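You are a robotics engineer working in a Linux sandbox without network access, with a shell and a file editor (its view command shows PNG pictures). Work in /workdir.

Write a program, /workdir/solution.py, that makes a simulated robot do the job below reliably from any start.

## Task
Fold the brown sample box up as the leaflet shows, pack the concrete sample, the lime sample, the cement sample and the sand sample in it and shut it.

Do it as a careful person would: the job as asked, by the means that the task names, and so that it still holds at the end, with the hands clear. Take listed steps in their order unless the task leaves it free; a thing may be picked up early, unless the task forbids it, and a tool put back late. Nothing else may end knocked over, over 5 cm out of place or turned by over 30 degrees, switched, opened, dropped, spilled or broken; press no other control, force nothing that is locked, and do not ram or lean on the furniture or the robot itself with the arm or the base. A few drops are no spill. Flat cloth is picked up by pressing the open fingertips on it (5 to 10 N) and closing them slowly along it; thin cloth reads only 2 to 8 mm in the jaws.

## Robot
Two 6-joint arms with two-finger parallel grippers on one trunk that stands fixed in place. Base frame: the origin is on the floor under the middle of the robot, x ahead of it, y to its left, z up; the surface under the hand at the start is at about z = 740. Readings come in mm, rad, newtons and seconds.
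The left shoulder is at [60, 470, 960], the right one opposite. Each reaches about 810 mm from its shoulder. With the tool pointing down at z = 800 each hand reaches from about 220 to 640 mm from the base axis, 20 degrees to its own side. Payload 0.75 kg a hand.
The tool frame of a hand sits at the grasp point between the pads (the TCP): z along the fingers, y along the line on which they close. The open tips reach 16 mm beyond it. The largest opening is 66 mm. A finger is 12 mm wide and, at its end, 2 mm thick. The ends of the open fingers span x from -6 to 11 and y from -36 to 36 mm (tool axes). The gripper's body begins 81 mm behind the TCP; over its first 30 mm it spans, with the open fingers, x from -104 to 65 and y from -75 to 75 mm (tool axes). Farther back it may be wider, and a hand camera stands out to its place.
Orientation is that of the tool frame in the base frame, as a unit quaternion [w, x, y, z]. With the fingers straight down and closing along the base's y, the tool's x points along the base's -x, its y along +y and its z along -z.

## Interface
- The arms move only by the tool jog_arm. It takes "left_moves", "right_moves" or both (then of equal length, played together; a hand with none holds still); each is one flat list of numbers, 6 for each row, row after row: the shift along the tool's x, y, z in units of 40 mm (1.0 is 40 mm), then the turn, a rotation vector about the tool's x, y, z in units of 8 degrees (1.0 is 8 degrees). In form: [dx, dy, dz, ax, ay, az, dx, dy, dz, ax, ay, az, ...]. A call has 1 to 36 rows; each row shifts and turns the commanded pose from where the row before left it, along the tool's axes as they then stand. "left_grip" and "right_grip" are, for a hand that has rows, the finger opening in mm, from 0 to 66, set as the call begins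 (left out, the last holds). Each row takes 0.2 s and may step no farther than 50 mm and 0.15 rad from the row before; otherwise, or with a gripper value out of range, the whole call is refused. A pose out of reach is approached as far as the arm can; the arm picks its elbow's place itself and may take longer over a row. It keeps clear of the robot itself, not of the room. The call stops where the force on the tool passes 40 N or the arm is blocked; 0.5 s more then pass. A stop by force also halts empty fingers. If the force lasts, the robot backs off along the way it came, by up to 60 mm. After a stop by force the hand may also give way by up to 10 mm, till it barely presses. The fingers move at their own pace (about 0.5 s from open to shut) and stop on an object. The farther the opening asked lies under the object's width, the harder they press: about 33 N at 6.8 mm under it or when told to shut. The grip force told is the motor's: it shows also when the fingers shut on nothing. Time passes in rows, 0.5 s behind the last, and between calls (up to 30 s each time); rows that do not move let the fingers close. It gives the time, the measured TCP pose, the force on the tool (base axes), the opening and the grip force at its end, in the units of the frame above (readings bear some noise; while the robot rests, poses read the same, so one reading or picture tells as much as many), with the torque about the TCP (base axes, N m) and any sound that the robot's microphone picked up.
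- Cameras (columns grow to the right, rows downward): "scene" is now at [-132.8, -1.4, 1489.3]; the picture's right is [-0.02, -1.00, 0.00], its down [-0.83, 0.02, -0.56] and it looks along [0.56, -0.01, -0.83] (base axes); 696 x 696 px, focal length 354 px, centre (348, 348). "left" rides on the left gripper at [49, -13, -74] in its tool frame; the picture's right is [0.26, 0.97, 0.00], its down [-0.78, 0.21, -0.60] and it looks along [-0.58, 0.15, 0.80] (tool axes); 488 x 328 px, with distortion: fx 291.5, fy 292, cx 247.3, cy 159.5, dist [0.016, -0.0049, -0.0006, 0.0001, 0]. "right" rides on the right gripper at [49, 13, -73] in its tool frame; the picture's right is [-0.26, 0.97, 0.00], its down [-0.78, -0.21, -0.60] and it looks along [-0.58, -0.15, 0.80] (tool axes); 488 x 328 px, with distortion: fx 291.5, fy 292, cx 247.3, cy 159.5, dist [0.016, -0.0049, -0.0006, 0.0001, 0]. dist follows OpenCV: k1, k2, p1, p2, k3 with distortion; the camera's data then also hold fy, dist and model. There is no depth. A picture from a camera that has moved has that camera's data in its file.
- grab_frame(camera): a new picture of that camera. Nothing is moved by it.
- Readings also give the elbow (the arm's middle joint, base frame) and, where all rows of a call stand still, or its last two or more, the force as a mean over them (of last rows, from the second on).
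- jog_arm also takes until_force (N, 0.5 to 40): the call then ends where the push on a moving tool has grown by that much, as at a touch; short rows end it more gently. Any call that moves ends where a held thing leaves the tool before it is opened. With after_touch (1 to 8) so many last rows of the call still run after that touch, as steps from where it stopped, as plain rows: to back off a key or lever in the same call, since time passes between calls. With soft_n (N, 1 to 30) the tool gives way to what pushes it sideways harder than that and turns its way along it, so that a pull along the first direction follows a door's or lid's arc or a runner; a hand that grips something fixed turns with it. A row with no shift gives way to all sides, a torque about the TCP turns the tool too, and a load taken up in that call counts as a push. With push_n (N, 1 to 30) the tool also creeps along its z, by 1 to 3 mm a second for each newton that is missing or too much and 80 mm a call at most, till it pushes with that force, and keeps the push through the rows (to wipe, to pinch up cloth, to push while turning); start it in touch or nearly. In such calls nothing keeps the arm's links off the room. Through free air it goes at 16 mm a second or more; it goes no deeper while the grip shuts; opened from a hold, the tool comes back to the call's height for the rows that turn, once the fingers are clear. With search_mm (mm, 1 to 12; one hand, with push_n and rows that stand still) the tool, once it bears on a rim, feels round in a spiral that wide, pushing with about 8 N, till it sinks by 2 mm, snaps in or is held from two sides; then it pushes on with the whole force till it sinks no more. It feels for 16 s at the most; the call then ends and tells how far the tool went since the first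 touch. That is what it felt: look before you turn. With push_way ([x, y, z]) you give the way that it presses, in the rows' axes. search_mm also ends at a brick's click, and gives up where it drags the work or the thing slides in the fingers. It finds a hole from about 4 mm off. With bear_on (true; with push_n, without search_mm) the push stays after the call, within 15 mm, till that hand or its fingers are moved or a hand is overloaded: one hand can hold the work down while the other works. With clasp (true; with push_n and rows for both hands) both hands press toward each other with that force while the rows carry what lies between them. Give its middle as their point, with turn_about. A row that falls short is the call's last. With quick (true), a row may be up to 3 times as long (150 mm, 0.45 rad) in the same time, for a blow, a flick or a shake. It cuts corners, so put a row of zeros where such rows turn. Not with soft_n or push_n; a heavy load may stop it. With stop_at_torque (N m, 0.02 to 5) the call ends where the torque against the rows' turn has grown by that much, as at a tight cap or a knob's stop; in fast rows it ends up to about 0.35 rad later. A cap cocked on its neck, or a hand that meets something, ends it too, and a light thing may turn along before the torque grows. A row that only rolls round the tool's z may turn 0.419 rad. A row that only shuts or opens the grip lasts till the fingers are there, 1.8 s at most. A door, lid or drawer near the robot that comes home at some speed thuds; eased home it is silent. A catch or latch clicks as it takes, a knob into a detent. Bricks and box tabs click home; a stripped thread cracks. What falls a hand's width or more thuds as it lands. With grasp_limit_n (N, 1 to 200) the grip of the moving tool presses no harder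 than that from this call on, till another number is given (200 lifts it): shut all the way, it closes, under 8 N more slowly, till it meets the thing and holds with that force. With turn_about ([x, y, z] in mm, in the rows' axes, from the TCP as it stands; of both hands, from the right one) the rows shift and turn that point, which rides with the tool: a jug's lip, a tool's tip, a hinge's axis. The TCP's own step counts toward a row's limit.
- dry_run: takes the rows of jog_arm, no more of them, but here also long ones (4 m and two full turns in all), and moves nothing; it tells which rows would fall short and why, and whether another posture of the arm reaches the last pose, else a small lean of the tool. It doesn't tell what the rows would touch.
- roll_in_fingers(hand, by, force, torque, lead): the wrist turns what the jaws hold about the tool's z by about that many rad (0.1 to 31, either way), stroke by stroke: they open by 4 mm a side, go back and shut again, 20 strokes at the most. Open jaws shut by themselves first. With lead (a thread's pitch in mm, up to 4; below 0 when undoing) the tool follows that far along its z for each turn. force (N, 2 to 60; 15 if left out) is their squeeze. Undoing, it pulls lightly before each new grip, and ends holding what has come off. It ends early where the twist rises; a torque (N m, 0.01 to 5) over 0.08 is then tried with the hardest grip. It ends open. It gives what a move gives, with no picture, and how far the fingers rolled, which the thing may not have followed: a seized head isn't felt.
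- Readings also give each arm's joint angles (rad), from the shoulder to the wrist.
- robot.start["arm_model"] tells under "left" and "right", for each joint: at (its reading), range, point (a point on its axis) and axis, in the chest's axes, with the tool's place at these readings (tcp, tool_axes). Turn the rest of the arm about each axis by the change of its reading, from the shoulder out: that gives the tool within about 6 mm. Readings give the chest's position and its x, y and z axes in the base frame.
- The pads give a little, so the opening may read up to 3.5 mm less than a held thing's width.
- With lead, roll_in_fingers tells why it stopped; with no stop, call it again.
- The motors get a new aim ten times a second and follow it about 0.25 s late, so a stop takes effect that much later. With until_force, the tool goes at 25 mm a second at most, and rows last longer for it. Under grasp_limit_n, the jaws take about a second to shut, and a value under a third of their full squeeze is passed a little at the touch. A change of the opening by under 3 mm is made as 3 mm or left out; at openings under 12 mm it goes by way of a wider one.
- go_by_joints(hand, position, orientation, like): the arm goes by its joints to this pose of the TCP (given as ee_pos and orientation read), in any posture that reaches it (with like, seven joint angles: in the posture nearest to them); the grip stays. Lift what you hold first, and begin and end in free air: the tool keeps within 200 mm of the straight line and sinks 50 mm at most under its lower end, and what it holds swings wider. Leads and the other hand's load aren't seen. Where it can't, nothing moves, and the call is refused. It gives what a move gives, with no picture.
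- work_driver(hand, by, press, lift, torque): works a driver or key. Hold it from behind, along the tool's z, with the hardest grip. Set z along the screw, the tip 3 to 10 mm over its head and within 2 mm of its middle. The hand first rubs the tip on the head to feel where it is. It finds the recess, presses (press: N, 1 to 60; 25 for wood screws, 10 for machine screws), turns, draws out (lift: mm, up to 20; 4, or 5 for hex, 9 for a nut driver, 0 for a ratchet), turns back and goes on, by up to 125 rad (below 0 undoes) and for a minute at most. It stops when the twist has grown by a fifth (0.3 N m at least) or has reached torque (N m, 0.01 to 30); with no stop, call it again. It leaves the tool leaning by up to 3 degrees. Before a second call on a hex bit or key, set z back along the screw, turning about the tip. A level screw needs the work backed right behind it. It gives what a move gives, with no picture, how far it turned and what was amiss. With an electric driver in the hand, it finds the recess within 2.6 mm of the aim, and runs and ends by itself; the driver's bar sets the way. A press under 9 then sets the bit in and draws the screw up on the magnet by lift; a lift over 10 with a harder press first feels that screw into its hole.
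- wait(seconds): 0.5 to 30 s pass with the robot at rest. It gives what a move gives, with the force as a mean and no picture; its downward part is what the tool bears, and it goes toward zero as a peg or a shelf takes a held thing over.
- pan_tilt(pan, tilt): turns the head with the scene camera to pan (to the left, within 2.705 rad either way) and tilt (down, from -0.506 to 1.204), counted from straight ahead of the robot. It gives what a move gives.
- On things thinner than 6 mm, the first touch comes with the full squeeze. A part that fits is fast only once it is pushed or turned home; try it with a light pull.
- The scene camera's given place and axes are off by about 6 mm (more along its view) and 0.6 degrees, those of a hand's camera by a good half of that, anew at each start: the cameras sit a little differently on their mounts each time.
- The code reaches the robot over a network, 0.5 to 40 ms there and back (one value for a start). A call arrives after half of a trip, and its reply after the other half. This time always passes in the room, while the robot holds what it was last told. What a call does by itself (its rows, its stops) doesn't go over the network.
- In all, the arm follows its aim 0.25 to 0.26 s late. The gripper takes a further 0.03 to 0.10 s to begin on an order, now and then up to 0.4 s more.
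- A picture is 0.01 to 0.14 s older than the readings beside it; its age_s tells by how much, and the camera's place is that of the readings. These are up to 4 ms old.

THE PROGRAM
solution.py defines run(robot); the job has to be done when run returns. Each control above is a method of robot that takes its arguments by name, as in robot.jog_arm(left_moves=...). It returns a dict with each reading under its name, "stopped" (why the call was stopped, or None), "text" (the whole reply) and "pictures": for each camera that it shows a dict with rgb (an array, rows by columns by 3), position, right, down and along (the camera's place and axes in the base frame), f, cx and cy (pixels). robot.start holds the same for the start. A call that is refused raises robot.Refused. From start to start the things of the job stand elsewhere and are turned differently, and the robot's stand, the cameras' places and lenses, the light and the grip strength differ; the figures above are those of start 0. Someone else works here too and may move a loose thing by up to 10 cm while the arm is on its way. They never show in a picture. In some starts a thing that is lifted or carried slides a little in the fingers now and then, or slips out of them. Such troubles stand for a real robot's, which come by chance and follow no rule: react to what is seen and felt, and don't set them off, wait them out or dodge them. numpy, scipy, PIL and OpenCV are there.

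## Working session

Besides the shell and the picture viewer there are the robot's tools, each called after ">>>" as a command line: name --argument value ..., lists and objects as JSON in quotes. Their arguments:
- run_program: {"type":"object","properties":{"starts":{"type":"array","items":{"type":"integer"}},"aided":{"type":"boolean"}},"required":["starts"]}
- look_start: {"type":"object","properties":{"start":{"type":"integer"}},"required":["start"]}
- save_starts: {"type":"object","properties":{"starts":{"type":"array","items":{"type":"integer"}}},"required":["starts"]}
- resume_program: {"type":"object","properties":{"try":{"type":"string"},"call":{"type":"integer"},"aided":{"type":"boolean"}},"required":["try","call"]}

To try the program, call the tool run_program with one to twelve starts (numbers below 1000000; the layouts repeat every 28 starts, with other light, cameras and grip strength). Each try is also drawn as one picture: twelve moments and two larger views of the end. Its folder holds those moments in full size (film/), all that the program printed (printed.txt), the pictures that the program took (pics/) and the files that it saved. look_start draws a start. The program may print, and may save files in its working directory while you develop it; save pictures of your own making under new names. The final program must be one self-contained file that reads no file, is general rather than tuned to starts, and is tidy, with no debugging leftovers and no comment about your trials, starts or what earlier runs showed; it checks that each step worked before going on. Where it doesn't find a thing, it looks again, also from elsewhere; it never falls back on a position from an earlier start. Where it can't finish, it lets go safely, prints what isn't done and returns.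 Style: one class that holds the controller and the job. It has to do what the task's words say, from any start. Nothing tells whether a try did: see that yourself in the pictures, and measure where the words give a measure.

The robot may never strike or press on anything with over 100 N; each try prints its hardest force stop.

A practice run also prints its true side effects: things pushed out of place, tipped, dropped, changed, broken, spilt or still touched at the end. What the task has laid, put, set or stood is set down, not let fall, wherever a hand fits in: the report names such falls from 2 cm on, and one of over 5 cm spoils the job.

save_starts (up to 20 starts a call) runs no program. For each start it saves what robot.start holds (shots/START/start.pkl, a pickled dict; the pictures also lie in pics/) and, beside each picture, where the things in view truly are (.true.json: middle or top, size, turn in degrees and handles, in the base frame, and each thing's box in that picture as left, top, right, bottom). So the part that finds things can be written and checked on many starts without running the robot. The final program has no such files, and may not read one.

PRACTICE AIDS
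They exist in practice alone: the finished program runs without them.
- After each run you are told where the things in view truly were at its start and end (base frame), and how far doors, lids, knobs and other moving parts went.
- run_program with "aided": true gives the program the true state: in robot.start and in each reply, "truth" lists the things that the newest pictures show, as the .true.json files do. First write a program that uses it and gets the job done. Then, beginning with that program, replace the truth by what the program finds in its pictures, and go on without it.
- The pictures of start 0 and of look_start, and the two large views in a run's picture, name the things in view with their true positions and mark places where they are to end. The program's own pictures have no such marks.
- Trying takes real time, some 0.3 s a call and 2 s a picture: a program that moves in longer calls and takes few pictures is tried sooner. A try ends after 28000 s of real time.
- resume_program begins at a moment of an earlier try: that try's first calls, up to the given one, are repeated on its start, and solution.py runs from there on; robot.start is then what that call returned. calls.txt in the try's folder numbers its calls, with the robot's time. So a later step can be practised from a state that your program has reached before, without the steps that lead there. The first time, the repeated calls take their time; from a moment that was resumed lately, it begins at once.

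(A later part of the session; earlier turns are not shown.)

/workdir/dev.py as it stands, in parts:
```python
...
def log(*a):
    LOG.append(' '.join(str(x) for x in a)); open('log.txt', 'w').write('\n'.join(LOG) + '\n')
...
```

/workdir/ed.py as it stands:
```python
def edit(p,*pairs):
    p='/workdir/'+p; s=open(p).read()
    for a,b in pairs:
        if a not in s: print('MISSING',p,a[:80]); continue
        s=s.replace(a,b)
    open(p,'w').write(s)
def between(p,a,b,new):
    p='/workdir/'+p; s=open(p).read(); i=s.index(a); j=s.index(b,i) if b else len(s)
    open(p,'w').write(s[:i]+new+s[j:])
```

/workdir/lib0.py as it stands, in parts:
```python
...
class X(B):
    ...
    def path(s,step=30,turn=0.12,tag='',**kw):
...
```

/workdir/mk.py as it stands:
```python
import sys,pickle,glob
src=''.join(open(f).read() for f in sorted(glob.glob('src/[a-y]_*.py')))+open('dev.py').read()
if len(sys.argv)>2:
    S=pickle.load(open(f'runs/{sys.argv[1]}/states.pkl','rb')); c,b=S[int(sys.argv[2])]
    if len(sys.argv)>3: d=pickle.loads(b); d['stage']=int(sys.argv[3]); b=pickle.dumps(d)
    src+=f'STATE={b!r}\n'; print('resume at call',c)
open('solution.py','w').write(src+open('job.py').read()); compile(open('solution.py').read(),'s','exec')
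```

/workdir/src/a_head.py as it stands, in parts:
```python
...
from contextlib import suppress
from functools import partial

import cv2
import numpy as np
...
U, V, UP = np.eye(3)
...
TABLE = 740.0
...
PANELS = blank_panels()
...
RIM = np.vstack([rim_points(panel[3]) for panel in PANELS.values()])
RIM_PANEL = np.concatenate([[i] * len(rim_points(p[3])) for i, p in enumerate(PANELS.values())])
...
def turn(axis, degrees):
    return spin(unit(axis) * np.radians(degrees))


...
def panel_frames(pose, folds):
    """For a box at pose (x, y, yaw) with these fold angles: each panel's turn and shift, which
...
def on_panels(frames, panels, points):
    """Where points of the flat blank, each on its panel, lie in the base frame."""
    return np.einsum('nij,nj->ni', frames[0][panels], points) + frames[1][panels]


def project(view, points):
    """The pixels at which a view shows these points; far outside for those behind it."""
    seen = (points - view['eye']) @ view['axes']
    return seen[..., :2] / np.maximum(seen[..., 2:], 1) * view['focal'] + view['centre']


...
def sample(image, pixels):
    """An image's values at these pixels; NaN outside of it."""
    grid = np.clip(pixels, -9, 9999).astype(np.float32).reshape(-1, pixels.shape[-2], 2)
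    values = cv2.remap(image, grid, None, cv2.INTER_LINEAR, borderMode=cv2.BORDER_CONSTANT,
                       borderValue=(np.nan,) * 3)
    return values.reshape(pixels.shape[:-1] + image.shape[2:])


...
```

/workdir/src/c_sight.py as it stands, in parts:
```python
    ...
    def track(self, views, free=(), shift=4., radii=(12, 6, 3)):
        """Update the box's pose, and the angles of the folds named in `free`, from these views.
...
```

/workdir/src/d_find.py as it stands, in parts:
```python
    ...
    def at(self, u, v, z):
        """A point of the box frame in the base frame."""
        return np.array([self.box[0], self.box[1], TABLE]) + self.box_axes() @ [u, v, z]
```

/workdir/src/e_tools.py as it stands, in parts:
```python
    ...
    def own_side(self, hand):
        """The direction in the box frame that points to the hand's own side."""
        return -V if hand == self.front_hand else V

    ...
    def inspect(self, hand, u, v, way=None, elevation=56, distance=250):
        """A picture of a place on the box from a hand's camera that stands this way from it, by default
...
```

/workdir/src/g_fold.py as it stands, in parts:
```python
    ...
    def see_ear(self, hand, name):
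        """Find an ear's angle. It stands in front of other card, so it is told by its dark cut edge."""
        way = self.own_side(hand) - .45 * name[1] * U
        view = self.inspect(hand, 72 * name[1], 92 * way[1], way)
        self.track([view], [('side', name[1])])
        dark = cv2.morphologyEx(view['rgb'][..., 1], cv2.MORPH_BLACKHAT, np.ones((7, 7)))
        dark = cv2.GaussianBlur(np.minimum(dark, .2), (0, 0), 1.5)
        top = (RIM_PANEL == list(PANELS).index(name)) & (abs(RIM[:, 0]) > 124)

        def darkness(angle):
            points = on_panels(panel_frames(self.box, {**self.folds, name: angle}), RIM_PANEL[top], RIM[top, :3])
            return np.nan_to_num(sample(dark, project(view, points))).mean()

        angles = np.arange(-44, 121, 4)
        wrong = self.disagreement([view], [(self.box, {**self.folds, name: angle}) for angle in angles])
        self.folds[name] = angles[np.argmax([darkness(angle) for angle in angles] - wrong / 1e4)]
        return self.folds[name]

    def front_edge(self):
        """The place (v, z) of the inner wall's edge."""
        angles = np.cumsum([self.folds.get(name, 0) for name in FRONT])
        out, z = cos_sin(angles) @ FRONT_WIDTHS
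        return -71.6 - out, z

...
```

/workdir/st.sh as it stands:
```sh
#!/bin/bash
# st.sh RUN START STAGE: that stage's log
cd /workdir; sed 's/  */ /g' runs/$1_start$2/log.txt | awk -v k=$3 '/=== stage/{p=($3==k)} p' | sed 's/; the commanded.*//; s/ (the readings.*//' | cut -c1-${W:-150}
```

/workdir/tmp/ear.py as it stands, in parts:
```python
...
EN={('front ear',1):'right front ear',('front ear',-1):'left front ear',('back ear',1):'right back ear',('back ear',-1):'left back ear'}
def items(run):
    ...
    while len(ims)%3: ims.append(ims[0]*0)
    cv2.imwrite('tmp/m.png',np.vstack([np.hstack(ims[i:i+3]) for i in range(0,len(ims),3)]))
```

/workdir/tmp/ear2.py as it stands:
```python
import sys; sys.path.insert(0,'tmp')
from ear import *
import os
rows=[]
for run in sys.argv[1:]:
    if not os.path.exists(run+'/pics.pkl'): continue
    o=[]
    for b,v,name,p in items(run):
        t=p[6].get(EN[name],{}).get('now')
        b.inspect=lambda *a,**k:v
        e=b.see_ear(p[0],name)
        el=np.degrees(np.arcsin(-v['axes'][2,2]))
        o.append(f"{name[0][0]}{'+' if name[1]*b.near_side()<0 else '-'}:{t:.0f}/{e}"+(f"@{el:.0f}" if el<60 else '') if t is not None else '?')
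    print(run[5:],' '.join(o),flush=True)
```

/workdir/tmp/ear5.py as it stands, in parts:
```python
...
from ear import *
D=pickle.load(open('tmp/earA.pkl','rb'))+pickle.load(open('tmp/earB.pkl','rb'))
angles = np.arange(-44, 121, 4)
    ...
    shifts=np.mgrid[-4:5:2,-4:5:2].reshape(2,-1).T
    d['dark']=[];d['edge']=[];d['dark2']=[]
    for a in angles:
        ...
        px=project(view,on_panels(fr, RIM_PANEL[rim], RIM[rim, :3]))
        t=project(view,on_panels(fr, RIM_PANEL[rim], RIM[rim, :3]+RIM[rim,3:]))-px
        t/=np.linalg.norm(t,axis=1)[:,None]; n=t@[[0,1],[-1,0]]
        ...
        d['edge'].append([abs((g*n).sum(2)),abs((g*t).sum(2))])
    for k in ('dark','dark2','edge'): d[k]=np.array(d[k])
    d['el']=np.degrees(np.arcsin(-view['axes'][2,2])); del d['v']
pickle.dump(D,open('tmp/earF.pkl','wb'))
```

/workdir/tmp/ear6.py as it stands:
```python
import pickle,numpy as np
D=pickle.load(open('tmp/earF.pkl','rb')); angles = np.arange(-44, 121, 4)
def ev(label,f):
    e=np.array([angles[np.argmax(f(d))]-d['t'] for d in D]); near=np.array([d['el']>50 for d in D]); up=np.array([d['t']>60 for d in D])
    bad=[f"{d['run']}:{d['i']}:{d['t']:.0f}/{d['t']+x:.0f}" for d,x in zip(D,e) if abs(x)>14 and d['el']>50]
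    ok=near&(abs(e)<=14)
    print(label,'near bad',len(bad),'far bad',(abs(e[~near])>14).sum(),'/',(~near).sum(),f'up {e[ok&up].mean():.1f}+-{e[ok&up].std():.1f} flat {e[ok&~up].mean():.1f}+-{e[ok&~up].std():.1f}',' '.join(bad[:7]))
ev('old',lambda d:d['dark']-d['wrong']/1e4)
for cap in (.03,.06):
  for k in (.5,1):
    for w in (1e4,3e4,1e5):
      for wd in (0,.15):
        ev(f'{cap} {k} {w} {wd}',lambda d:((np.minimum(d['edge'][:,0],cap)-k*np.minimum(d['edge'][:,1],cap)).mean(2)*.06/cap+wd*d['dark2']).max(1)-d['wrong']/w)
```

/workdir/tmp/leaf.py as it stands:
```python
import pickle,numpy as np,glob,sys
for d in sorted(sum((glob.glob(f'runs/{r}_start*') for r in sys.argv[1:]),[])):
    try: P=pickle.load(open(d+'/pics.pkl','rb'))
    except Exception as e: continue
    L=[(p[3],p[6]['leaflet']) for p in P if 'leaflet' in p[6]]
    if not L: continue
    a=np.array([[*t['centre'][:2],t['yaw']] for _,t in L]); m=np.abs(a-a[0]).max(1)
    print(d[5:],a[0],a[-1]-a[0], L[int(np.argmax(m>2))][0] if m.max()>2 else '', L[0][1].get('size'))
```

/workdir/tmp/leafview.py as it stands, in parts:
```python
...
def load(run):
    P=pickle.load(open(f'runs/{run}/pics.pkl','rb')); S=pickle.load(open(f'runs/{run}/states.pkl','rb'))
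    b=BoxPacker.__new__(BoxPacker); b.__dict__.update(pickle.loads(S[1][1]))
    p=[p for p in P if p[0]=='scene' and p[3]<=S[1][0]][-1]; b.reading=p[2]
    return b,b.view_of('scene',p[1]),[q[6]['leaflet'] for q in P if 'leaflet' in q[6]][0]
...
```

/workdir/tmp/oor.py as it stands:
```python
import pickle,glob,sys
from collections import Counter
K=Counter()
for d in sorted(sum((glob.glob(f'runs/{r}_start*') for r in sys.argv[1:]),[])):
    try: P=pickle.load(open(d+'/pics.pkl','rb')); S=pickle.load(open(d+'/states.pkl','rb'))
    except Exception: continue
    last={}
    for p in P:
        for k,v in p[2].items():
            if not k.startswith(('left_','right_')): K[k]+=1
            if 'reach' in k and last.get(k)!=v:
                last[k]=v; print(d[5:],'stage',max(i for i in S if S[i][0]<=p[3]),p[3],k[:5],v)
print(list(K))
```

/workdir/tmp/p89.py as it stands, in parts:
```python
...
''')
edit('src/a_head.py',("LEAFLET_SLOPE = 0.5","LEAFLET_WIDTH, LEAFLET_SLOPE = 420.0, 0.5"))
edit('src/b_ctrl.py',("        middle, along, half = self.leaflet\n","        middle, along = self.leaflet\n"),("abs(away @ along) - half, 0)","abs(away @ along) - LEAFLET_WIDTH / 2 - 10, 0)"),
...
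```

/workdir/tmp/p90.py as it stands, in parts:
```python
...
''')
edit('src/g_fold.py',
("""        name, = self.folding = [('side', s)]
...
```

```bash
cd /workdir && python3 - <<'E'
s=open('tmp/ear5.py').read()
s=s.replace("d['dark']=[];","d['face']=[];d['dark']=[];hue=np.clip(np.log((view['rgb'][...,0]+.01)/(view['rgb'][...,2]+.01))/.2,0,1);")
s=s.replace("        t=project(view,on_panels(fr, RIM_PANEL[rim]","        d['face'].append(np.nan_to_num(sample(hue,px+.35*(px.mean(0)-px))).mean())\n        t=project(view,on_panels(fr, RIM_PANEL[rim]")
s=s.replace("('dark','dark2','edge')","('dark','dark2','edge','face')")
open('tmp/ear5.py','w').write(s)
s=open('tmp/ear6.py').read()
s=s[:s.index("for cap")]+'''
sh=np.hypot(*np.mgrid[-4:5:2,-4:5:2].reshape(2,-1))
import itertools
for cap,k,wd,wf,sp in itertools.product((.03,.06),(.5,),(.15,.4,.8),(.03,.1),(0,.001)):
        ev(f'{cap} {k} {wd} {wf} {sp}',lambda d:((np.minimum(d['edge'][:,0],cap)-k*np.minimum(d['edge'][:,1],cap)).mean(2)*.06/cap+wd*d['dark2']-sp*sh).max(1)+wf*d['face']-d['wrong']/3e4)
'''
open('tmp/ear6.py','w').write(s.replace("f\"{d['run']}","f\"{d['run'][9:]}"))
E
python3 tmp/ear5.py; python3 tmp/ear6.py | cut -c1-200
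```

```text
old near bad 30 far bad 13 / 19 up 1.8+-2.9 flat -2.0+-4.0 77:1:85/28 77:2:88/72 77:4:-10/64 77:5:-10/64 77:6:-10/64 77:7:-10/64 77:8:89/28
0.03 0.5 0.15 0.03 0 near bad 14 far bad 8 / 19 up 2.2+-4.1 flat -0.4+-2.9 44:2:-14/-28 44:6:-14/-36 45:0:-12/-44 46:0:-0/-44 59:3:93/-44 65:4:-29/-44 37:5:92/76
0.03 0.5 0.15 0.03 0.001 near bad 12 far bad 5 / 19 up 2.1+-3.5 flat -1.3+-3.0 44:2:-14/-28 44:6:-14/-40 45:0:-12/-44 46:0:-0/-44 59:3:93/-44 65:4:-29/-44 52:4:85/-44
0.03 0.5 0.15 0.1 0 near bad 14 far bad 8 / 19 up 2.2+-4.1 flat -0.4+-2.8 44:2:-14/-28 44:6:-14/-36 45:0:-12/-44 46:0:-0/-44 59:3:93/-44 65:4:-29/-44 37:5:92/76
0.03 0.5 0.15 0.1 0.001 near bad 12 far bad 5 / 19 up 2.1+-3.5 flat -1.3+-3.0 44:2:-14/-28 44:6:-14/-36 45:0:-12/-44 46:0:-0/-44 59:3:93/-44 65:4:-29/-44 52:4:85/-44
0.03 0.5 0.4 0.03 0 near bad 13 far bad 6 / 19 up 1.6+-3.8 flat -0.1+-2.6 44:2:-14/-28 44:6:-14/-36 45:0:-12/-44 46:0:-0/-44 59:3:93/-44 65:4:-29/-44 37:5:92/76
0.03 0.5 0.4 0.03 0.001 near bad 12 far bad 5 / 19 up 1.8+-3.2 flat -0.9+-2.8 44:2:-14/-28 44:6:-14/-36 45:0:-12/-44 46:0:-0/-44 59:3:93/-44 65:4:-29/-44 52:4:85/-44
0.03 0.5 0.4 0.1 0 near bad 13 far bad 6 / 19 up 1.6+-3.8 flat -0.1+-2.6 44:2:-14/-28 44:6:-14/-36 45:0:-12/-44 46:0:-0/-44 59:3:93/-44 65:4:-29/-44 37:5:92/76
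0.03 0.5 0.4 0.1 0.001 near bad 12 far bad 5 / 19 up 1.8+-3.2 flat -1.0+-2.8 44:2:-14/-28 44:6:-14/-36 45:0:-12/-44 46:0:-0/-44 59:3:93/-44 65:4:-29/-44 52:4:85/-44
0.03 0.5 0.8 0.03 0 near bad 14 far bad 5 / 19 up 0.9+-4.0 flat 0.1+-2.7 44:2:-14/-28 44:6:-14/-36 45:0:-12/-44 46:0:-0/-44 59:3:93/-44 65:4:-29/-44 37:5:92/76
0.03 0.5 0.8 0.03 0.001 near bad 13 far bad 4 / 19 up 1.3+-3.4 flat -0.6+-2.6 44:2:-14/-28 44:6:-14/-36 45:0:-12/-44 46:0:-0/-44 59:3:93/-44 65:4:-29/-44 52:4:85/-44
0.03 0.5 0.8 0.1 0 near bad 14 far bad 5 / 19 up 0.9+-4.0 flat 0.1+-2.7 44:2:-14/-28 44:6:-14/-36 45:0:-12/-44 46:0:-0/-44 59:3:93/-44 65:4:-29/-44 37:5:92/76
0.03 0.5 0.8 0.1 0.001 near bad 13 far bad 4 / 19 up 1.3+-3.4 flat -0.6+-2.6 44:2:-14/-28 44:6:-14/-36 45:0:-12/-44 46:0:-0/-44 59:3:93/-44 65:4:-29/-44 52:4:85/-44
0.06 0.5 0.15 0.03 0 near bad 14 far bad 7 / 19 up 2.3+-3.9 flat -0.2+-2.8 44:2:-14/-28 44:6:-14/-36 45:0:-12/-44 46:0:-0/-44 59:3:93/-44 65:4:-29/-44 37:5:92/72
0.06 0.5 0.15 0.03 0.001 near bad 14 far bad 5 / 19 up 2.1+-3.1 flat -1.1+-2.7 44:2:-14/-28 44:6:-14/-36 44:7:91/108 45:0:-12/-44 46:0:-0/-44 59:3:93/-44 65:4:-29/-44
0.06 0.5 0.15 0.1 0 near bad 14 far bad 7 / 19 up 2.3+-3.9 flat -0.2+-2.7 44:2:-14/-28 44:6:-14/-36 45:0:-12/-44 46:0:-0/-44 59:3:93/-44 65:4:-29/-44 37:5:92/72
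0.06 0.5 0.15 0.1 0.001 near bad 14 far bad 5 / 19 up 2.1+-3.1 flat -1.1+-2.7 44:2:-14/-28 44:6:-14/-36 44:7:91/108 45:0:-12/-44 46:0:-0/-44 59:3:93/-44 65:4:-29/-44
0.06 0.5 0.4 0.03 0 near bad 13 far bad 9 / 19 up 1.7+-3.7 flat -0.0+-2.6 44:2:-14/-28 44:6:-14/-36 45:0:-12/-44 46:0:-0/-44 59:3:93/-44 65:4:-29/-44 37:5:92/76
0.06 0.5 0.4 0.03 0.001 near bad 12 far bad 3 / 19 up 1.7+-3.3 flat -0.8+-2.6 44:2:-14/-28 44:6:-14/-36 45:0:-12/-44 46:0:-0/-44 59:3:93/-44 65:4:-29/-44 52:4:85/-44
0.06 0.5 0.4 0.1 0 near bad 13 far bad 9 / 19 up 1.7+-3.7 flat -0.1+-2.5 44:2:-14/-28 44:6:-14/-36 45:0:-12/-44 46:0:-0/-44 59:3:93/-44 65:4:-29/-44 37:5:92/76
0.06 0.5 0.4 0.1 0.001 near bad 12 far bad 3 / 19 up 1.7+-3.3 flat -0.9+-2.6 44:2:-14/-28 44:6:-14/-36 45:0:-12/-44 46:0:-0/-44 59:3:93/-44 65:4:-29/-44 52:4:85/-44
0.06 0.5 0.8 0.03 0 near bad 12 far bad 6 / 19 up 0.9+-4.0 flat 0.1+-2.7 44:2:-14/-28 44:6:-14/-36 45:0:-12/-44 46:0:-0/-44 59:3:93/-44 65:4:-29/-44 52:4:85/-44
0.06 0.5 0.8 0.03 0.001 near bad 12 far bad 4 / 19 up 1.3+-3.4 flat -0.6+-2.6 44:2:-14/-28 44:6:-14/-36 45:0:-12/-44 46:0:-0/-44 59:3:93/-44 65:4:-29/-44 52:4:85/-44
0.06 0.5 0.8 0.1 0 near bad 12 far bad 6 / 19 up 0.9+-4.0 flat 0.0+-2.7 44:2:-14/-28 44:6:-14/-36 45:0:-12/-44 46:0:-0/-44 59:3:93/-44 65:4:-29/-44 52:4:85/-44
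0.06 0.5 0.8 0.1 0.001 near bad 12 far bad 4 / 19 up 1.3+-3.4 flat -0.6+-2.5 44:2:-14/-28 44:6:-14/-36 45:0:-12/-44 46:0:-0/-44 59:3:93/-44 65:4:-29/-44 52:4:85/-44
```

```bash
cd /workdir && cat > tmp/ear7.py <<'E'
import sys; sys.path.insert(0,'tmp')
from ear import *
D=pickle.load(open('tmp/earA.pkl','rb'))+pickle.load(open('tmp/earB.pkl','rb')); F=pickle.load(open('tmp/earF.pkl','rb'))
angles = np.arange(-44, 121, 4); sh=np.hypot(*np.mgrid[-4:5:2,-4:5:2].reshape(2,-1)); ims=[]
for d,f in zip(D,F):
    if f['el']<50: continue
    e=angles[np.argmax(((np.minimum(f['edge'][:,0],.06)-.5*np.minimum(f['edge'][:,1],.06)).mean(2)+.4*f['dark2']-.001*sh).max(1)-f['wrong']/3e4)]
    o=angles[np.argmax(f['dark']-f['wrong']/1e4)]
    if abs(o-d['t'])>14: print('old',d['run'],d['i'],d['t'],o,end=' | ')
    if abs(e-d['t'])>14:
        im=np.uint8(np.clip(d['v']['rgb'].astype(np.float32)*150,0,255))[...,::-1].copy()
        ear=RIM_PANEL == list(PANELS).index(d['name'])
        for a,c in ((e,(0,0,255)),(d['t'],(0,255,0))):
            for p in project(d['v'],on_panels(panel_frames(d['box'],{**d['folds'],d['name']:a}),RIM_PANEL[ear],RIM[ear,:3])): cv2.circle(im,tuple(map(int,p)),1,c,-1)
        cv2.putText(im,f"{d['run'][9:]} {d['i']} true {d['t']} new {e} old {o}",(5,15),0,.5,(0,0,255),1); ims.append(im)
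while len(ims)%3: ims.append(ims[0]*0)
cv2.imwrite('tmp/m.png',np.vstack([np.hstack(ims[i:i+3]) for i in range(0,len(ims),3)]))
E
python3 tmp/ear7.py
```

```text
old 091_start77 1 85.4 28 | old 091_start77 2 88.4 72 | old 091_start77 4 -10.1 64 | old 091_start77 5 -10.0 64 | old 091_start77 6 -10.0 64 | old 091_start77 7 -10.0 64 | old 091_start77 8 88.9 28 | old 091_start77 9 89.8 68 | old 091_start77 10 90.2 72 | old 091_start77 11 90.8 72 | old 091_start82 3 85.8 44 | old 091_start82 4 87.7 104 | old 084_start44 2 -13.5 -28 | old 084_start44 6 -13.5 -36 | old 084_start44 7 91.0 112 | old 084_start45 0 -12.0 -44 | old 084_start46 0 -0.5 -44 | old 084_start49 4 -12.5 -28 | old 088_start59 3 92.6 -44 | old 088_start65 4 -28.6 -44 | old 088_start65 5 91.5 120 | old 087_start37 3 85.2 108 | old 087_start52 4 85.2 -44 | old 087_start52 7 -13.5 -32 | old 087_start52 9 93.3 112 | old 087_start53 0 -0.6 -44 | old 087_start55 0 -0.7 -44 | old 087_start58 3 86.7 40 | old 087_start58 6 90.2 120 | old 087_start60 4 86.3 -44 | 
```

View /workdir/tmp/m.png

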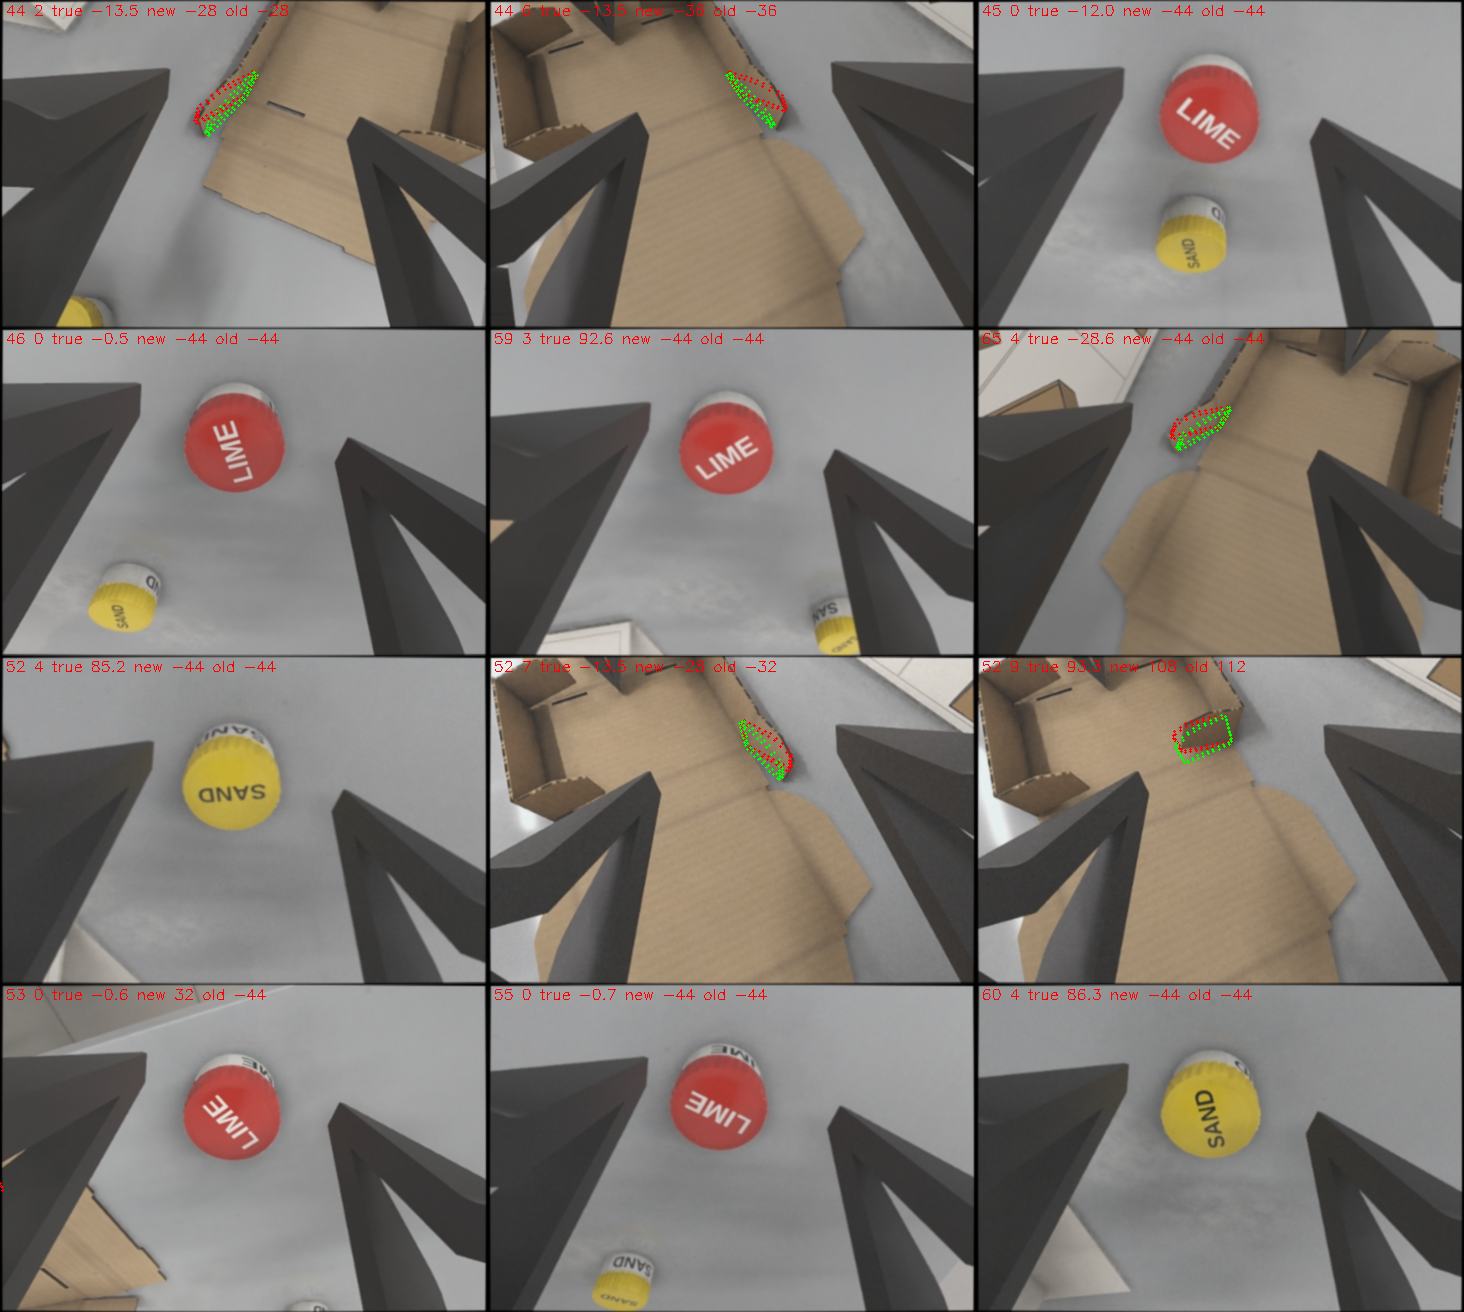

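```bash
cd /workdir && cat > tmp/ear8.py <<'E'
import sys,time; sys.path.insert(0,'tmp')
from ear import *
D=pickle.load(open('tmp/earA.pkl','rb'))+pickle.load(open('tmp/earB.pkl','rb'))
def see(d,sides,wd,sp,pw):
    view=d['v']; name=d['name']; side=('side',name[1])
    green=view['rgb'][...,1].astype(np.float32)
    dark = cv2.GaussianBlur(np.minimum(cv2.morphologyEx(green, cv2.MORPH_BLACKHAT, np.ones((7, 7))), .2), (0, 0), 1.5)
    light=cv2.GaussianBlur(np.log(green+.05),(0,0),.8)
    maps=np.dstack([cv2.Sobel(light,-1,1,0)/8,cv2.Sobel(light,-1,0,1)/8,dark])
    ear=(RIM_PANEL == list(PANELS).index(name))&(abs(RIM[:,1])>70)
    rim=ear|((RIM_PANEL == list(PANELS).index(side))&(abs(RIM[:,0])>135)&(RIM[:,1]*RIM[ear,1][0]>1500))
    top=abs(RIM[rim,0])>124
    shifts=np.mgrid[-4:5:2,-4:5:2].reshape(2,-1).T
    def fit(a,s):
        fr=panel_frames(d['box'], {**d['folds'], name: a, side:s})
        px,ah=(project(view,on_panels(fr, RIM_PANEL[rim], RIM[rim, :3]+k*RIM[rim,3:])) for k in (0,1))
        t=(ah-px)/np.linalg.norm(ah-px,axis=1)[:,None]
        g=np.nan_to_num(sample(maps,px+shifts[:,None]))
        across,along=(np.minimum(abs((g[...,:2]*w).sum(2)),.06).mean(1) for w in (t@[[0,1],[-1,0]],t))
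        return (across-along/2+wd*g[:,top,2].mean(1)-sp*np.hypot(*shifts.T)).max()-pw*abs(s-d['folds'][side]),a,s
    return max(fit(a,s) for a in range(-40,121,4) for s in sides)
D=[d for d in D if np.isfinite(sample(d['v']['rgb'].astype(np.float32),project(d['v'],(np.r_[d['box'][:2],TABLE]+turn(UP,d['box'][2])@[80*d['name'][1],60*(1 if 'back' in d['name'][0] else -1),20])[None]))).all() and (d['run'][9:],d['i'])!=('53',0)]
for wd,sp,pw in eval(sys.argv[1]):
    t0=time.time(); R=[see(d,range(76,101,4),wd,sp,pw) for d in D]
    e=np.array([r[1]-d['t'] for r,d in zip(R,D)]); near=np.array([d['v']['axes'][2,2]<-.77 for d in D]); up=np.array([d['t']>60 for d in D]); ok=near&(abs(e)<=10)
    bad=[f"{d['run'][9:]}:{d['i']}:{d['t']:.0f}/{d['t']+x:.0f}" for d,x,n in zip(D,e,near) if abs(x)>10 and n]
    print(wd,sp,pw,len(D),'near bad',len(bad),'far bad',(abs(e[~near])>14).sum(),'/',(~near).sum(),f'up {e[ok&up].mean():.1f}+-{e[ok&up].std():.1f} flat {e[ok&~up].mean():.1f}+-{e[ok&~up].std():.1f}',' '.join(bad[:9]),f'{(time.time()-t0)/len(D):.2f}s',flush=True)
E
(python3 tmp/ear8.py "[(.4,.001,0)]" & python3 tmp/ear8.py "[(.2,.001,0)]"; wait)
```

```text
0.2 0.001 0 389 near bad 0 far bad 5 / 19 up 1.4+-2.1 flat -0.2+-1.9  0.07s
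0.4 0.001 0 389 near bad 0 far bad 5 / 19 up 1.4+-2.1 flat 0.0+-1.7  0.07s
```

```bash
cd /workdir && cat > tmp/p91.py <<'E'
from ed import *
between('src/g_fold.py','''        """Find an ear's angle. It stands''','    def front_edge(','''        """Find the angles of an ear and its side. The ear stands in front of other card, so it is told by
        the steps in brightness round it and by its dark cut edge."""
        side, way = ('side', name[1]), self.own_side(hand) - .45 * name[1] * U
        view = self.inspect(hand, 72 * name[1], 92 * way[1], way)
        self.track([view], [side])
        green = view['rgb'][..., 1].astype(np.float32)
        dark = cv2.GaussianBlur(np.minimum(cv2.morphologyEx(green, cv2.MORPH_BLACKHAT, np.ones((7, 7))), .2), (0, 0), 1.5)
        light = cv2.GaussianBlur(np.log(green + .05), (0, 0), .8) / 8
        maps = np.dstack([cv2.Sobel(light, -1, 1, 0), cv2.Sobel(light, -1, 0, 1), dark])
        on_ear, on_side = (RIM_PANEL == list(PANELS).index(key) for key in (name, side))
        ahead, high = RIM[:, 1] * way[1], abs(RIM[:, 0])
        rim = on_ear & (ahead > 70) | on_side & (ahead > 20) & (high > 135)
        shifts = np.mgrid[-4:5:2, -4:5:2].reshape(2, -1).T

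        def merit(angles):
            frames = panel_frames(self.box, self.folds | dict(zip((name, side), angles)))
            pixels, onward = (project(view, on_panels(frames, RIM_PANEL[rim], RIM[rim, :3] + k * RIM[rim, 3:])) for k in (0, 1))
            ways = (onward - pixels) / np.linalg.norm(onward - pixels, axis=1)[:, None]
            seen = np.nan_to_num(sample(maps, pixels + shifts[:, None]))
            across, along = (np.minimum(abs((seen[..., :2] * w).sum(2)), .06).mean(1) for w in (ways[:, ::-1] * [-1, 1], ways))
            return (across - along / 2 + .4 * seen[:, high[rim] > 124, 2].mean(1) - np.hypot(*shifts.T) / 1000).max()

        self.folds[name], self.folds[side] = max(product(range(-40, 121, 4), range(72, 105, 4)), key=merit)
        return self.folds[name]

''')
edit('src/a_head.py',("from functools import partial\n","from functools import partial\nfrom itertools import product\n"))
edit('tmp/ear2.py',('''+(f"@{el''','''+f"({p[6][('right' if name[1]>0 else 'left')+' side']['now']:.0f}/{b.folds['side',name[1]]})"+(f"@{el'''))
E
PYTHONPATH=. python3 tmp/p91.py; python3 mk.py; (python3 tmp/ear2.py runs/091_start{59,61,71,82} runs/084_start44 > tmp/o1.txt & python3 tmp/ear2.py runs/091_start{77,78} runs/087_start52 runs/088_start65 > tmp/o2.txt; wait); cat tmp/o1.txt tmp/o2.txt
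```

```text
091_start59 f-:-1/0(83/104) f-:87/88(82/84) f+:-14/-12(87/88) f+:84/84(83/80) b-:-1/0(82/80) b-:91/92(82/80) b+:-14/-12(83/84) b+:92/96(80/80)
091_start61 f+:-10/-12(86/84) f+:84/88(80/80) f-:-0/0(84/84) f-:86/88(82/80) b+:-10/-12(80/80) b+:89/88(86/88) b-:-0/0(82/80) b-:92/96(82/80)
091_start71 f+:-1/0(84/80) f+:85/88(80/80) f-:-1/0(82/80) f-:87/88(79/80) b+:-1/0(80/76)@35 b+:90/28(84/80)@35 b+:92/28(84/80)@35 b+:95/28(84/80)@35 b+:96/24(84/88)@35 b-:-1/0(79/80) b-:91/96(82/84)
091_start82 f+:-1/0(84/84) f+:82/84(78/80) f-:-8/-8(85/84) f-:86/88(82/84) f-:88/88(82/84) b+:-1/0(78/76)@35 b+:91/32(84/80)@35 b-:-7/-8(82/84) b-:92/92(83/84)
084_start44 f-:-1/-4(83/84) f-:84/84(82/84) f+:-14/-12(87/88) f+:84/84(80/76) b-:-1/0(82/80) b-:90/92(82/84) b+:-14/-12(80/80) b+:91/92(82/84)
091_start77 f+:-1/0(84/84) f+:85/84(76/76) f+:88/88(76/76) f+:89/88(79/80) f-:-10/-12(86/84) f-:-10/-12(86/84) f-:-10/-12(86/80) f-:-10/-12(86/84) f+:89/92(79/80) f+:90/88(74/76) f+:90/96(74/76) f+:91/92(75/72) f-:-10/-12(86/80) f-:-10/-8(86/80) f-:-10/-12(86/84) f-:-10/-8(86/80) f+:91/88(75/76) f+:91/96(74/76) f+:92/92(75/76) f+:92/92(76/76) f-:-10/-12(86/84) f-:-11/-12(86/84) f-:-11/-12(86/80) f-:-11/-12(86/80)
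091_start78 f-:-0/0(84/104) f-:85/88(82/84) f+:-12/-12(86/84) f+:84/84(80/76) b-:-0/0(82/104) b-:90/92(84/84) b+:-12/-12(80/80) b+:89/92(86/84)
087_start52 f-:-8/-8(85/88) f-:85/84(81/84) f+:-14/-12(87/88) f+:85/84(78/76) f+:85/-40(78/72)@53 b-:-8/-8(81/76) b-:92/96(82/80) b+:-14/-16(78/76) b+:-24/-28(82/80) b+:93/96(77/76)
088_start65 f+:-29/-28(91/88) f+:82/84(85/80) f-:-6/-8(85/80) f-:83/84(83/84) b+:-29/-28(85/84) b+:92/92(87/84) b-:-6/-4(83/80) b-:92/92(84/84)
```

```bash
cd /workdir && cat > tmp/p92.py <<'E'
from ed import *
edit('src/g_fold.py',("""            return (across - along / 2 + .4 * seen[:, high[rim] > 124, 2].mean(1) - np.hypot(*shifts.T) / 1000).max()
""","""            fits = across - along / 2 + .4 * seen[:, high[rim] > 124, 2].mean(1) - np.hypot(*shifts.T) / 1000
            return fits.max() - ((angles[1] - 83) / 140) ** 2
"""),("range(72, 105, 4)","range(72, 101, 4)"))
E
PYTHONPATH=. python3 tmp/p92.py; python3 mk.py; cat > tmp/ear9.py <<'E'
import sys; sys.path.insert(0,'tmp')
from ear import *
E=[]
for run in sys.argv[1:]:
    for i,(b,v,name,p) in enumerate(items(run)):
        if v['axes'][2,2]>-.85 or i>12: continue
        t=p[6][EN[name]]['now']; ts=p[6][('right' if name[1]>0 else 'left')+' side']['now']
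        if not np.isfinite(sample(v['card'],project(v,b.at(60*name[1],60*(1 if 'back' in name[0] else -1),0)[None]))).all(): continue
        b.inspect=lambda *a,**k:v
        e=b.see_ear(p[0],name)-t,b.folds['side',name[1]]-ts; E.append(e)
        if max(map(abs,e))>7: print(run[5:],i,name,t,ts,np.round(e))
print(len(E),np.mean(E,0),np.std(E,0))
E
(python3 tmp/ear9.py runs/091_* runs/084_* > tmp/o1.txt & python3 tmp/ear9.py runs/087_* runs/088_* > tmp/o2.txt; wait); cat tmp/o1.txt tmp/o2.txt; W=170 ./st.sh 091 82 7 | tail -22;  W=170 ./st.sh 091 82 6 | tail -22
```

```text
128 [1.3 0.2] [1.9 1.9]
139 [0.9 0.1] [2.1 1.9]
[1067] swing_edge l(105,183,28)e(-8,0,3)F(18,-2,4) W+=58 
[1068] raise_panel l(132,186,42)e(1,3,1) r(-34,163,3)e(1,-3,0)w0F(0,3,19) W+=25 
track ['left', 'scene'] 0.99 [407.4 -66.8 -1.5] 
track ['left', 'scene'] 1.00 [407.4 -66.7 -1.4] ('wing', 1)=27 
[1086] swing_edge l(123,186,-1)e(-2,3,-3) 
[1087] swing_edge l(114,183,-1)e(-3,0,-4)F(15,-8,-3) r(-33,163,2)e(1,-3,-1)w0F(-3,1,23) W+=26 
[1089] swing_edge l(96,184,16)e(-4,1,-3)F(15,-6,-2) W+=70 wt=93 
[1090] lead l(91,181,23)e(-4,-2,1)F(-3,6,-3) W+=86 
[1091] lead l(84,178,24)e(-5,-5,2)F(-4,7,1) W+=100 
[1091] lead l(78,179,23)e(-6,-4,0)F(-5,7,4) W+=115 
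[1092] lead l(71,179,18)e(-7,-4,-3)F(-6,7,6) W+=133 
[1093] lead l(67,178,13)e(-6,-5,-5)F(-7,4,6) W+=149 
[1094] lead l(69,184,10)e(-1,1,-4)F(1,-3,7) W+=155 
[1095] lead l(81,194,7)e(14,11,-1)F(2,-3,8) W+=143 
[1095] lead l(83,196,5)e(16,13,-2)F(15,-8,2) W+=130 
[1096] raise_panel l(82,196,5)e(16,13,0)F(12,-5,11) W+=139 
wait2 W+=142 
[1103] raise_panel l(115,188,72)e(-6,5,-18) r(-33,164,3)e(1,-3,0)w0F(-3,2,22) W+=85 
[1105] lift_off r(-37,156,6)e(-4,-8,-22)w0 box(402,-69,-1.0,t0) 
track ['scene'] 0.98 [404.5 -71.2 -2. ] 
track ['scene', 'left'] 0.97 [405. -70.7 -1.8] 
track ['scene', 'left'] 0.97 [405. -70.7 -1.8] ('wing', 1)=89 
[991] swing_edge l(-105,188,27)e(8,5,2)F(-14,3,6) box(406,-61,-2.0,t0) W-=56 
[993] raise_panel l(-133,185,39)e(-1,2,-1) r(36,161,2)e(1,-5,-1)w0F(-2,-4,26) W-=33 
track ['left', 'scene'] 0.92 [411. -63.3 -2.3] 
track ['left', 'scene'] 1.02 [410.6 -63.6 -2.3] ('wing', -1)=32 
[1011] swing_edge l(-122,181,8)e(2,-2,3) 
[1013] swing_edge l(-114,184,6)e(1,1,1)F(-6,5,3) r(33,164,2)e(2,-5,-1)w0F(6,3,23) W-=37 
[1015] swing_edge l(-94,187,18)e(5,4,-1)F(-6,1,-6) W-=77 
[1016] lead l(-89,187,19)e(5,4,-2)F(-2,-8,-7) W-=91 
[1016] lead l(-81,187,25)e(8,4,2)F(0,-7,-5) W-=111 
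[1017] lead l(-76,187,26)e(7,4,4)F(-2,-4,0) W-=119 
[1018] lead l(-71,188,22)e(7,5,1)F(-1,-2,6) W-=131 
[1019] lead l(-77,185,15)e(-3,2,-3)F(0,-1,7) W-=133 
[1019] lead l(-76,184,10)e(-6,1,-4)F(-5,7,8) W-=145 
[1020] lead l(-74,183,5)e(-7,0,-2)F(-2,8,9) W-=164 
[1021] lead l(-73,179,6)e(-7,-4,-2)F(-3,3,5) 
[1022] raise_panel l(-73,178,4)e(-7,-5,-1)F(-2,4,9) W-=171 
wait2 W-=172 
[1028] raise_panel l(-125,186,82)e(-4,3,-8) r(32,164,2)e(1,-5,-1)w0F(-5,-6,25) W-=98 
[1031] lift_off r(27,157,3)e(-6,-7,-25)w0 box(404,-65,-2.0,t0) 
track ['scene'] 0.99 [406.4 -66.8 -2.1] 
track ['scene', 'left'] 0.99 [407. -66.2 -2.1] 
track ['scene', 'left'] 0.98 [406.9 -66.2 -2.1] ('wing', -1)=108 
```

```bash
cd /workdir; cat > tmp/endst.py <<'E'
import pickle,sys,glob
for run in sorted(glob.glob(f'runs/{sys.argv[1]}_*')):
    P=pickle.load(open(f'{run}/pics.pkl','rb')); T=P[-1][6]
    print(run[5:],' '.join(f"{''.join(w[0] for w in n.split())}={t['now']:.0f}" for n,t in sorted(T.items()) if 'now' in t))
E
python3 tmp/endst.py 091; python3 tmp/leaf.py 091; python3 tmp/oor.py 091; W=170 ./st.sh 091 82 10 | grep -B8 -A25 TROUBLE | head -60
```

```text
091_start59 bw=87 fw=89 iw=87 lbe=92 lfe=90 llw=101 ls=90 l=94 lf=84 rbe=91 rfe=90 rlw=99 rs=90 wt=92
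091_start61 bw=87 fw=89 iw=87 lbe=92 lfe=90 llw=98 ls=90 l=96 lf=84 rbe=92 rfe=90 rlw=99 rs=90 wt=92
091_start71 bw=87 fw=89 iw=89 lbe=91 lfe=90 llw=99 ls=91 l=96 lf=84 rbe=90 rfe=90 rlw=98 rs=90 wt=90
091_start72 bw=87 fw=89 iw=86 lbe=90 lfe=90 llw=91 ls=90 l=96 lf=84 rbe=89 rfe=90 rlw=98 rs=91 wt=93
091_start75 bw=0 fw=0 iw=-0 lbe=96 lfe=81 llw=0 ls=80 l=-0 lf=0 rbe=90 rfe=83 rlw=0 rs=83 wt=-0
091_start76 bw=0 fw=0 iw=-0 lbe=94 lfe=82 llw=0 ls=84 l=-0 lf=0 rbe=91 rfe=86 rlw=0 rs=82 wt=-0
091_start77 bw=-0 fw=-0 iw=0 lbe=-10 lfe=-11 llw=0 ls=86 l=0 lf=0 rbe=-0 rfe=92 rlw=0 rs=76 wt=0
091_start78 bw=87 fw=89 iw=89 lbe=88 lfe=90 llw=89 ls=90 l=96 lf=84 rbe=90 rfe=90 rlw=100 rs=90 wt=90
091_start79 bw=87 fw=89 iw=89 lbe=90 lfe=90 llw=101 ls=90 l=94 lf=85 rbe=90 rfe=90 rlw=100 rs=90 wt=90
091_start80 bw=87 fw=89 iw=88 lbe=90 lfe=90 llw=100 ls=90 l=95 lf=84 rbe=91 rfe=90 rlw=100 rs=90 wt=91
091_start81 bw=87 fw=89 iw=88 lbe=94 lfe=90 llw=100 ls=90 l=95 lf=84 rbe=91 rfe=90 rlw=100 rs=91 wt=92
091_start82 bw=87 fw=89 iw=87 lbe=91 lfe=90 llw=98 ls=90 l=96 lf=84 rbe=91 rfe=90 rlw=87 rs=90 wt=92
091_start59 [715. 105. -75.] [0. 0. 0.]  [420.0, 193.0, 265.0]
091_start61 [836. 125. -86.] [0. 0. 0.]  [420.0, 193.0, 265.0]
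091_start71 [823. -78. -84.] [0. 0. 0.]  [420.0, 193.0, 265.0]
091_start72 [832. -57. -81.] [0. 0. 0.]  [420.0, 193.0, 265.0]
091_start75 [765.  72. -78.] [0. 0. 0.]  [420.0, 193.0, 265.0]
091_start76 [731.  39. -94.] [0. 0. 0.]  [420.0, 193.0, 265.0]
091_start77 [808. 107. -92.] [0. 0. 0.]  [420.0, 193.0, 265.0]
091_start78 [738. 103. -70.] [0. 0. 0.]  [420.0, 193.0, 265.0]
091_start79 [771. 222. -80.] [0. 0. 0.]  [420.0, 193.0, 265.0]
091_start80 [770.  35. -75.] [0. 0. 0.]  [420.0, 193.0, 265.0]
091_start81 [807. -37. -84.] [0. 0. 0.]  [420.0, 193.0, 265.0]
091_start82 [813.  46. -82.] [0. 0. 0.]  [420.0, 193.0, 265.0]
['stopped', 'clock', 'chest position', 'chest axes', 'head pan, tilt', 'truth', 'arm_model', "left joints allow a turn about the tool's z of", "right joints allow a turn about the tool's z of", 'taken', 'stopped in row 2 (left hand)', 'stopped in row 1 (left hand)', 'heard', 'stopped in row 9 (left hand)', 'stopped in row 2 (right hand)', 'stopped in row 3 (left hand)']
[1342] carry r(38,-23,21)e(-2,0,-1)w46F(-2,-3,4) 
[1343] carry r(37,-23,19)e(-3,0,-3)w56F(-4,-4,3) box(399,-9,0.0,t0) 
[1344] carry r(38,-21,76)e(-2,2,-4)w56 box(399,-10,-1.0,t0) 
track ['scene'] 0.96 [401.4 -10.2 -0.1] 
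[1354] reach_for l(84,379,59)e(-7,0,-6) 
[1357] carry l(121,366,20)e(0,1,1) 
[1360] carry l(123,365,21)e(2,0,2)w45 
[1362] carry l(120,364,70)e(0,0,0)w12 stopped in row 3 (left hand): the held thing left the tool
TROUBLE carry < pack RuntimeError('stopped in row 3 (left hand): the held thing left the tool
[1363] let_go l(118,365,56)e(-1,1,-3)w22 
[1364] let_go l(116,365,71)e(-1,0,-3)w22 
[1365] let_go l(116,365,76)e(-1,0,-3) 
[1367] let_go l(113,366,128)e(-1,1,-2) 
track ['scene'] 0.96 [401.4 -10.2 -0. ] 
track ['scene'] 0.97 [401.8 -13.4 -0.7] back wall=37 lid=14 
track ['scene'] 0.97 [401.7 -13.3 -0.4] back wall=40 lid=10 
track ['scene'] 0.96 [402.1 -13.5 -1.1] back wall=33 lid=18 
track ['scene'] 0.97 [401.6 -13.4 -0.4] 
track ['scene'] 0.96 [401.6 -13.3 -0.4] 
[1376] reach_for l(77,377,53)e(-6,1,-7) 
[1380] carry l(117,362,18)e(0,1,-1) 
[1382] carry l(119,360,18)e(2,-1,-1)w45 
[1383] carry l(116,361,58)e(-2,0,-4)w45 
[1389] carry l(37,36,117)e(-3,3,-13)w45 
[1393] carry l(40,33,39)e(0,0,3)w45 
[1396] carry l(41,35,21)e(1,2,-1)w45F(1,-1,2) 
[1397] carry l(39,35,19)e(-1,2,-3)w55F(-5,6,2) 
[1398] carry l(40,34,76)e(0,1,-4)w55 
track ['scene'] 0.96 [401.7 -13.4 -0.5] 
```

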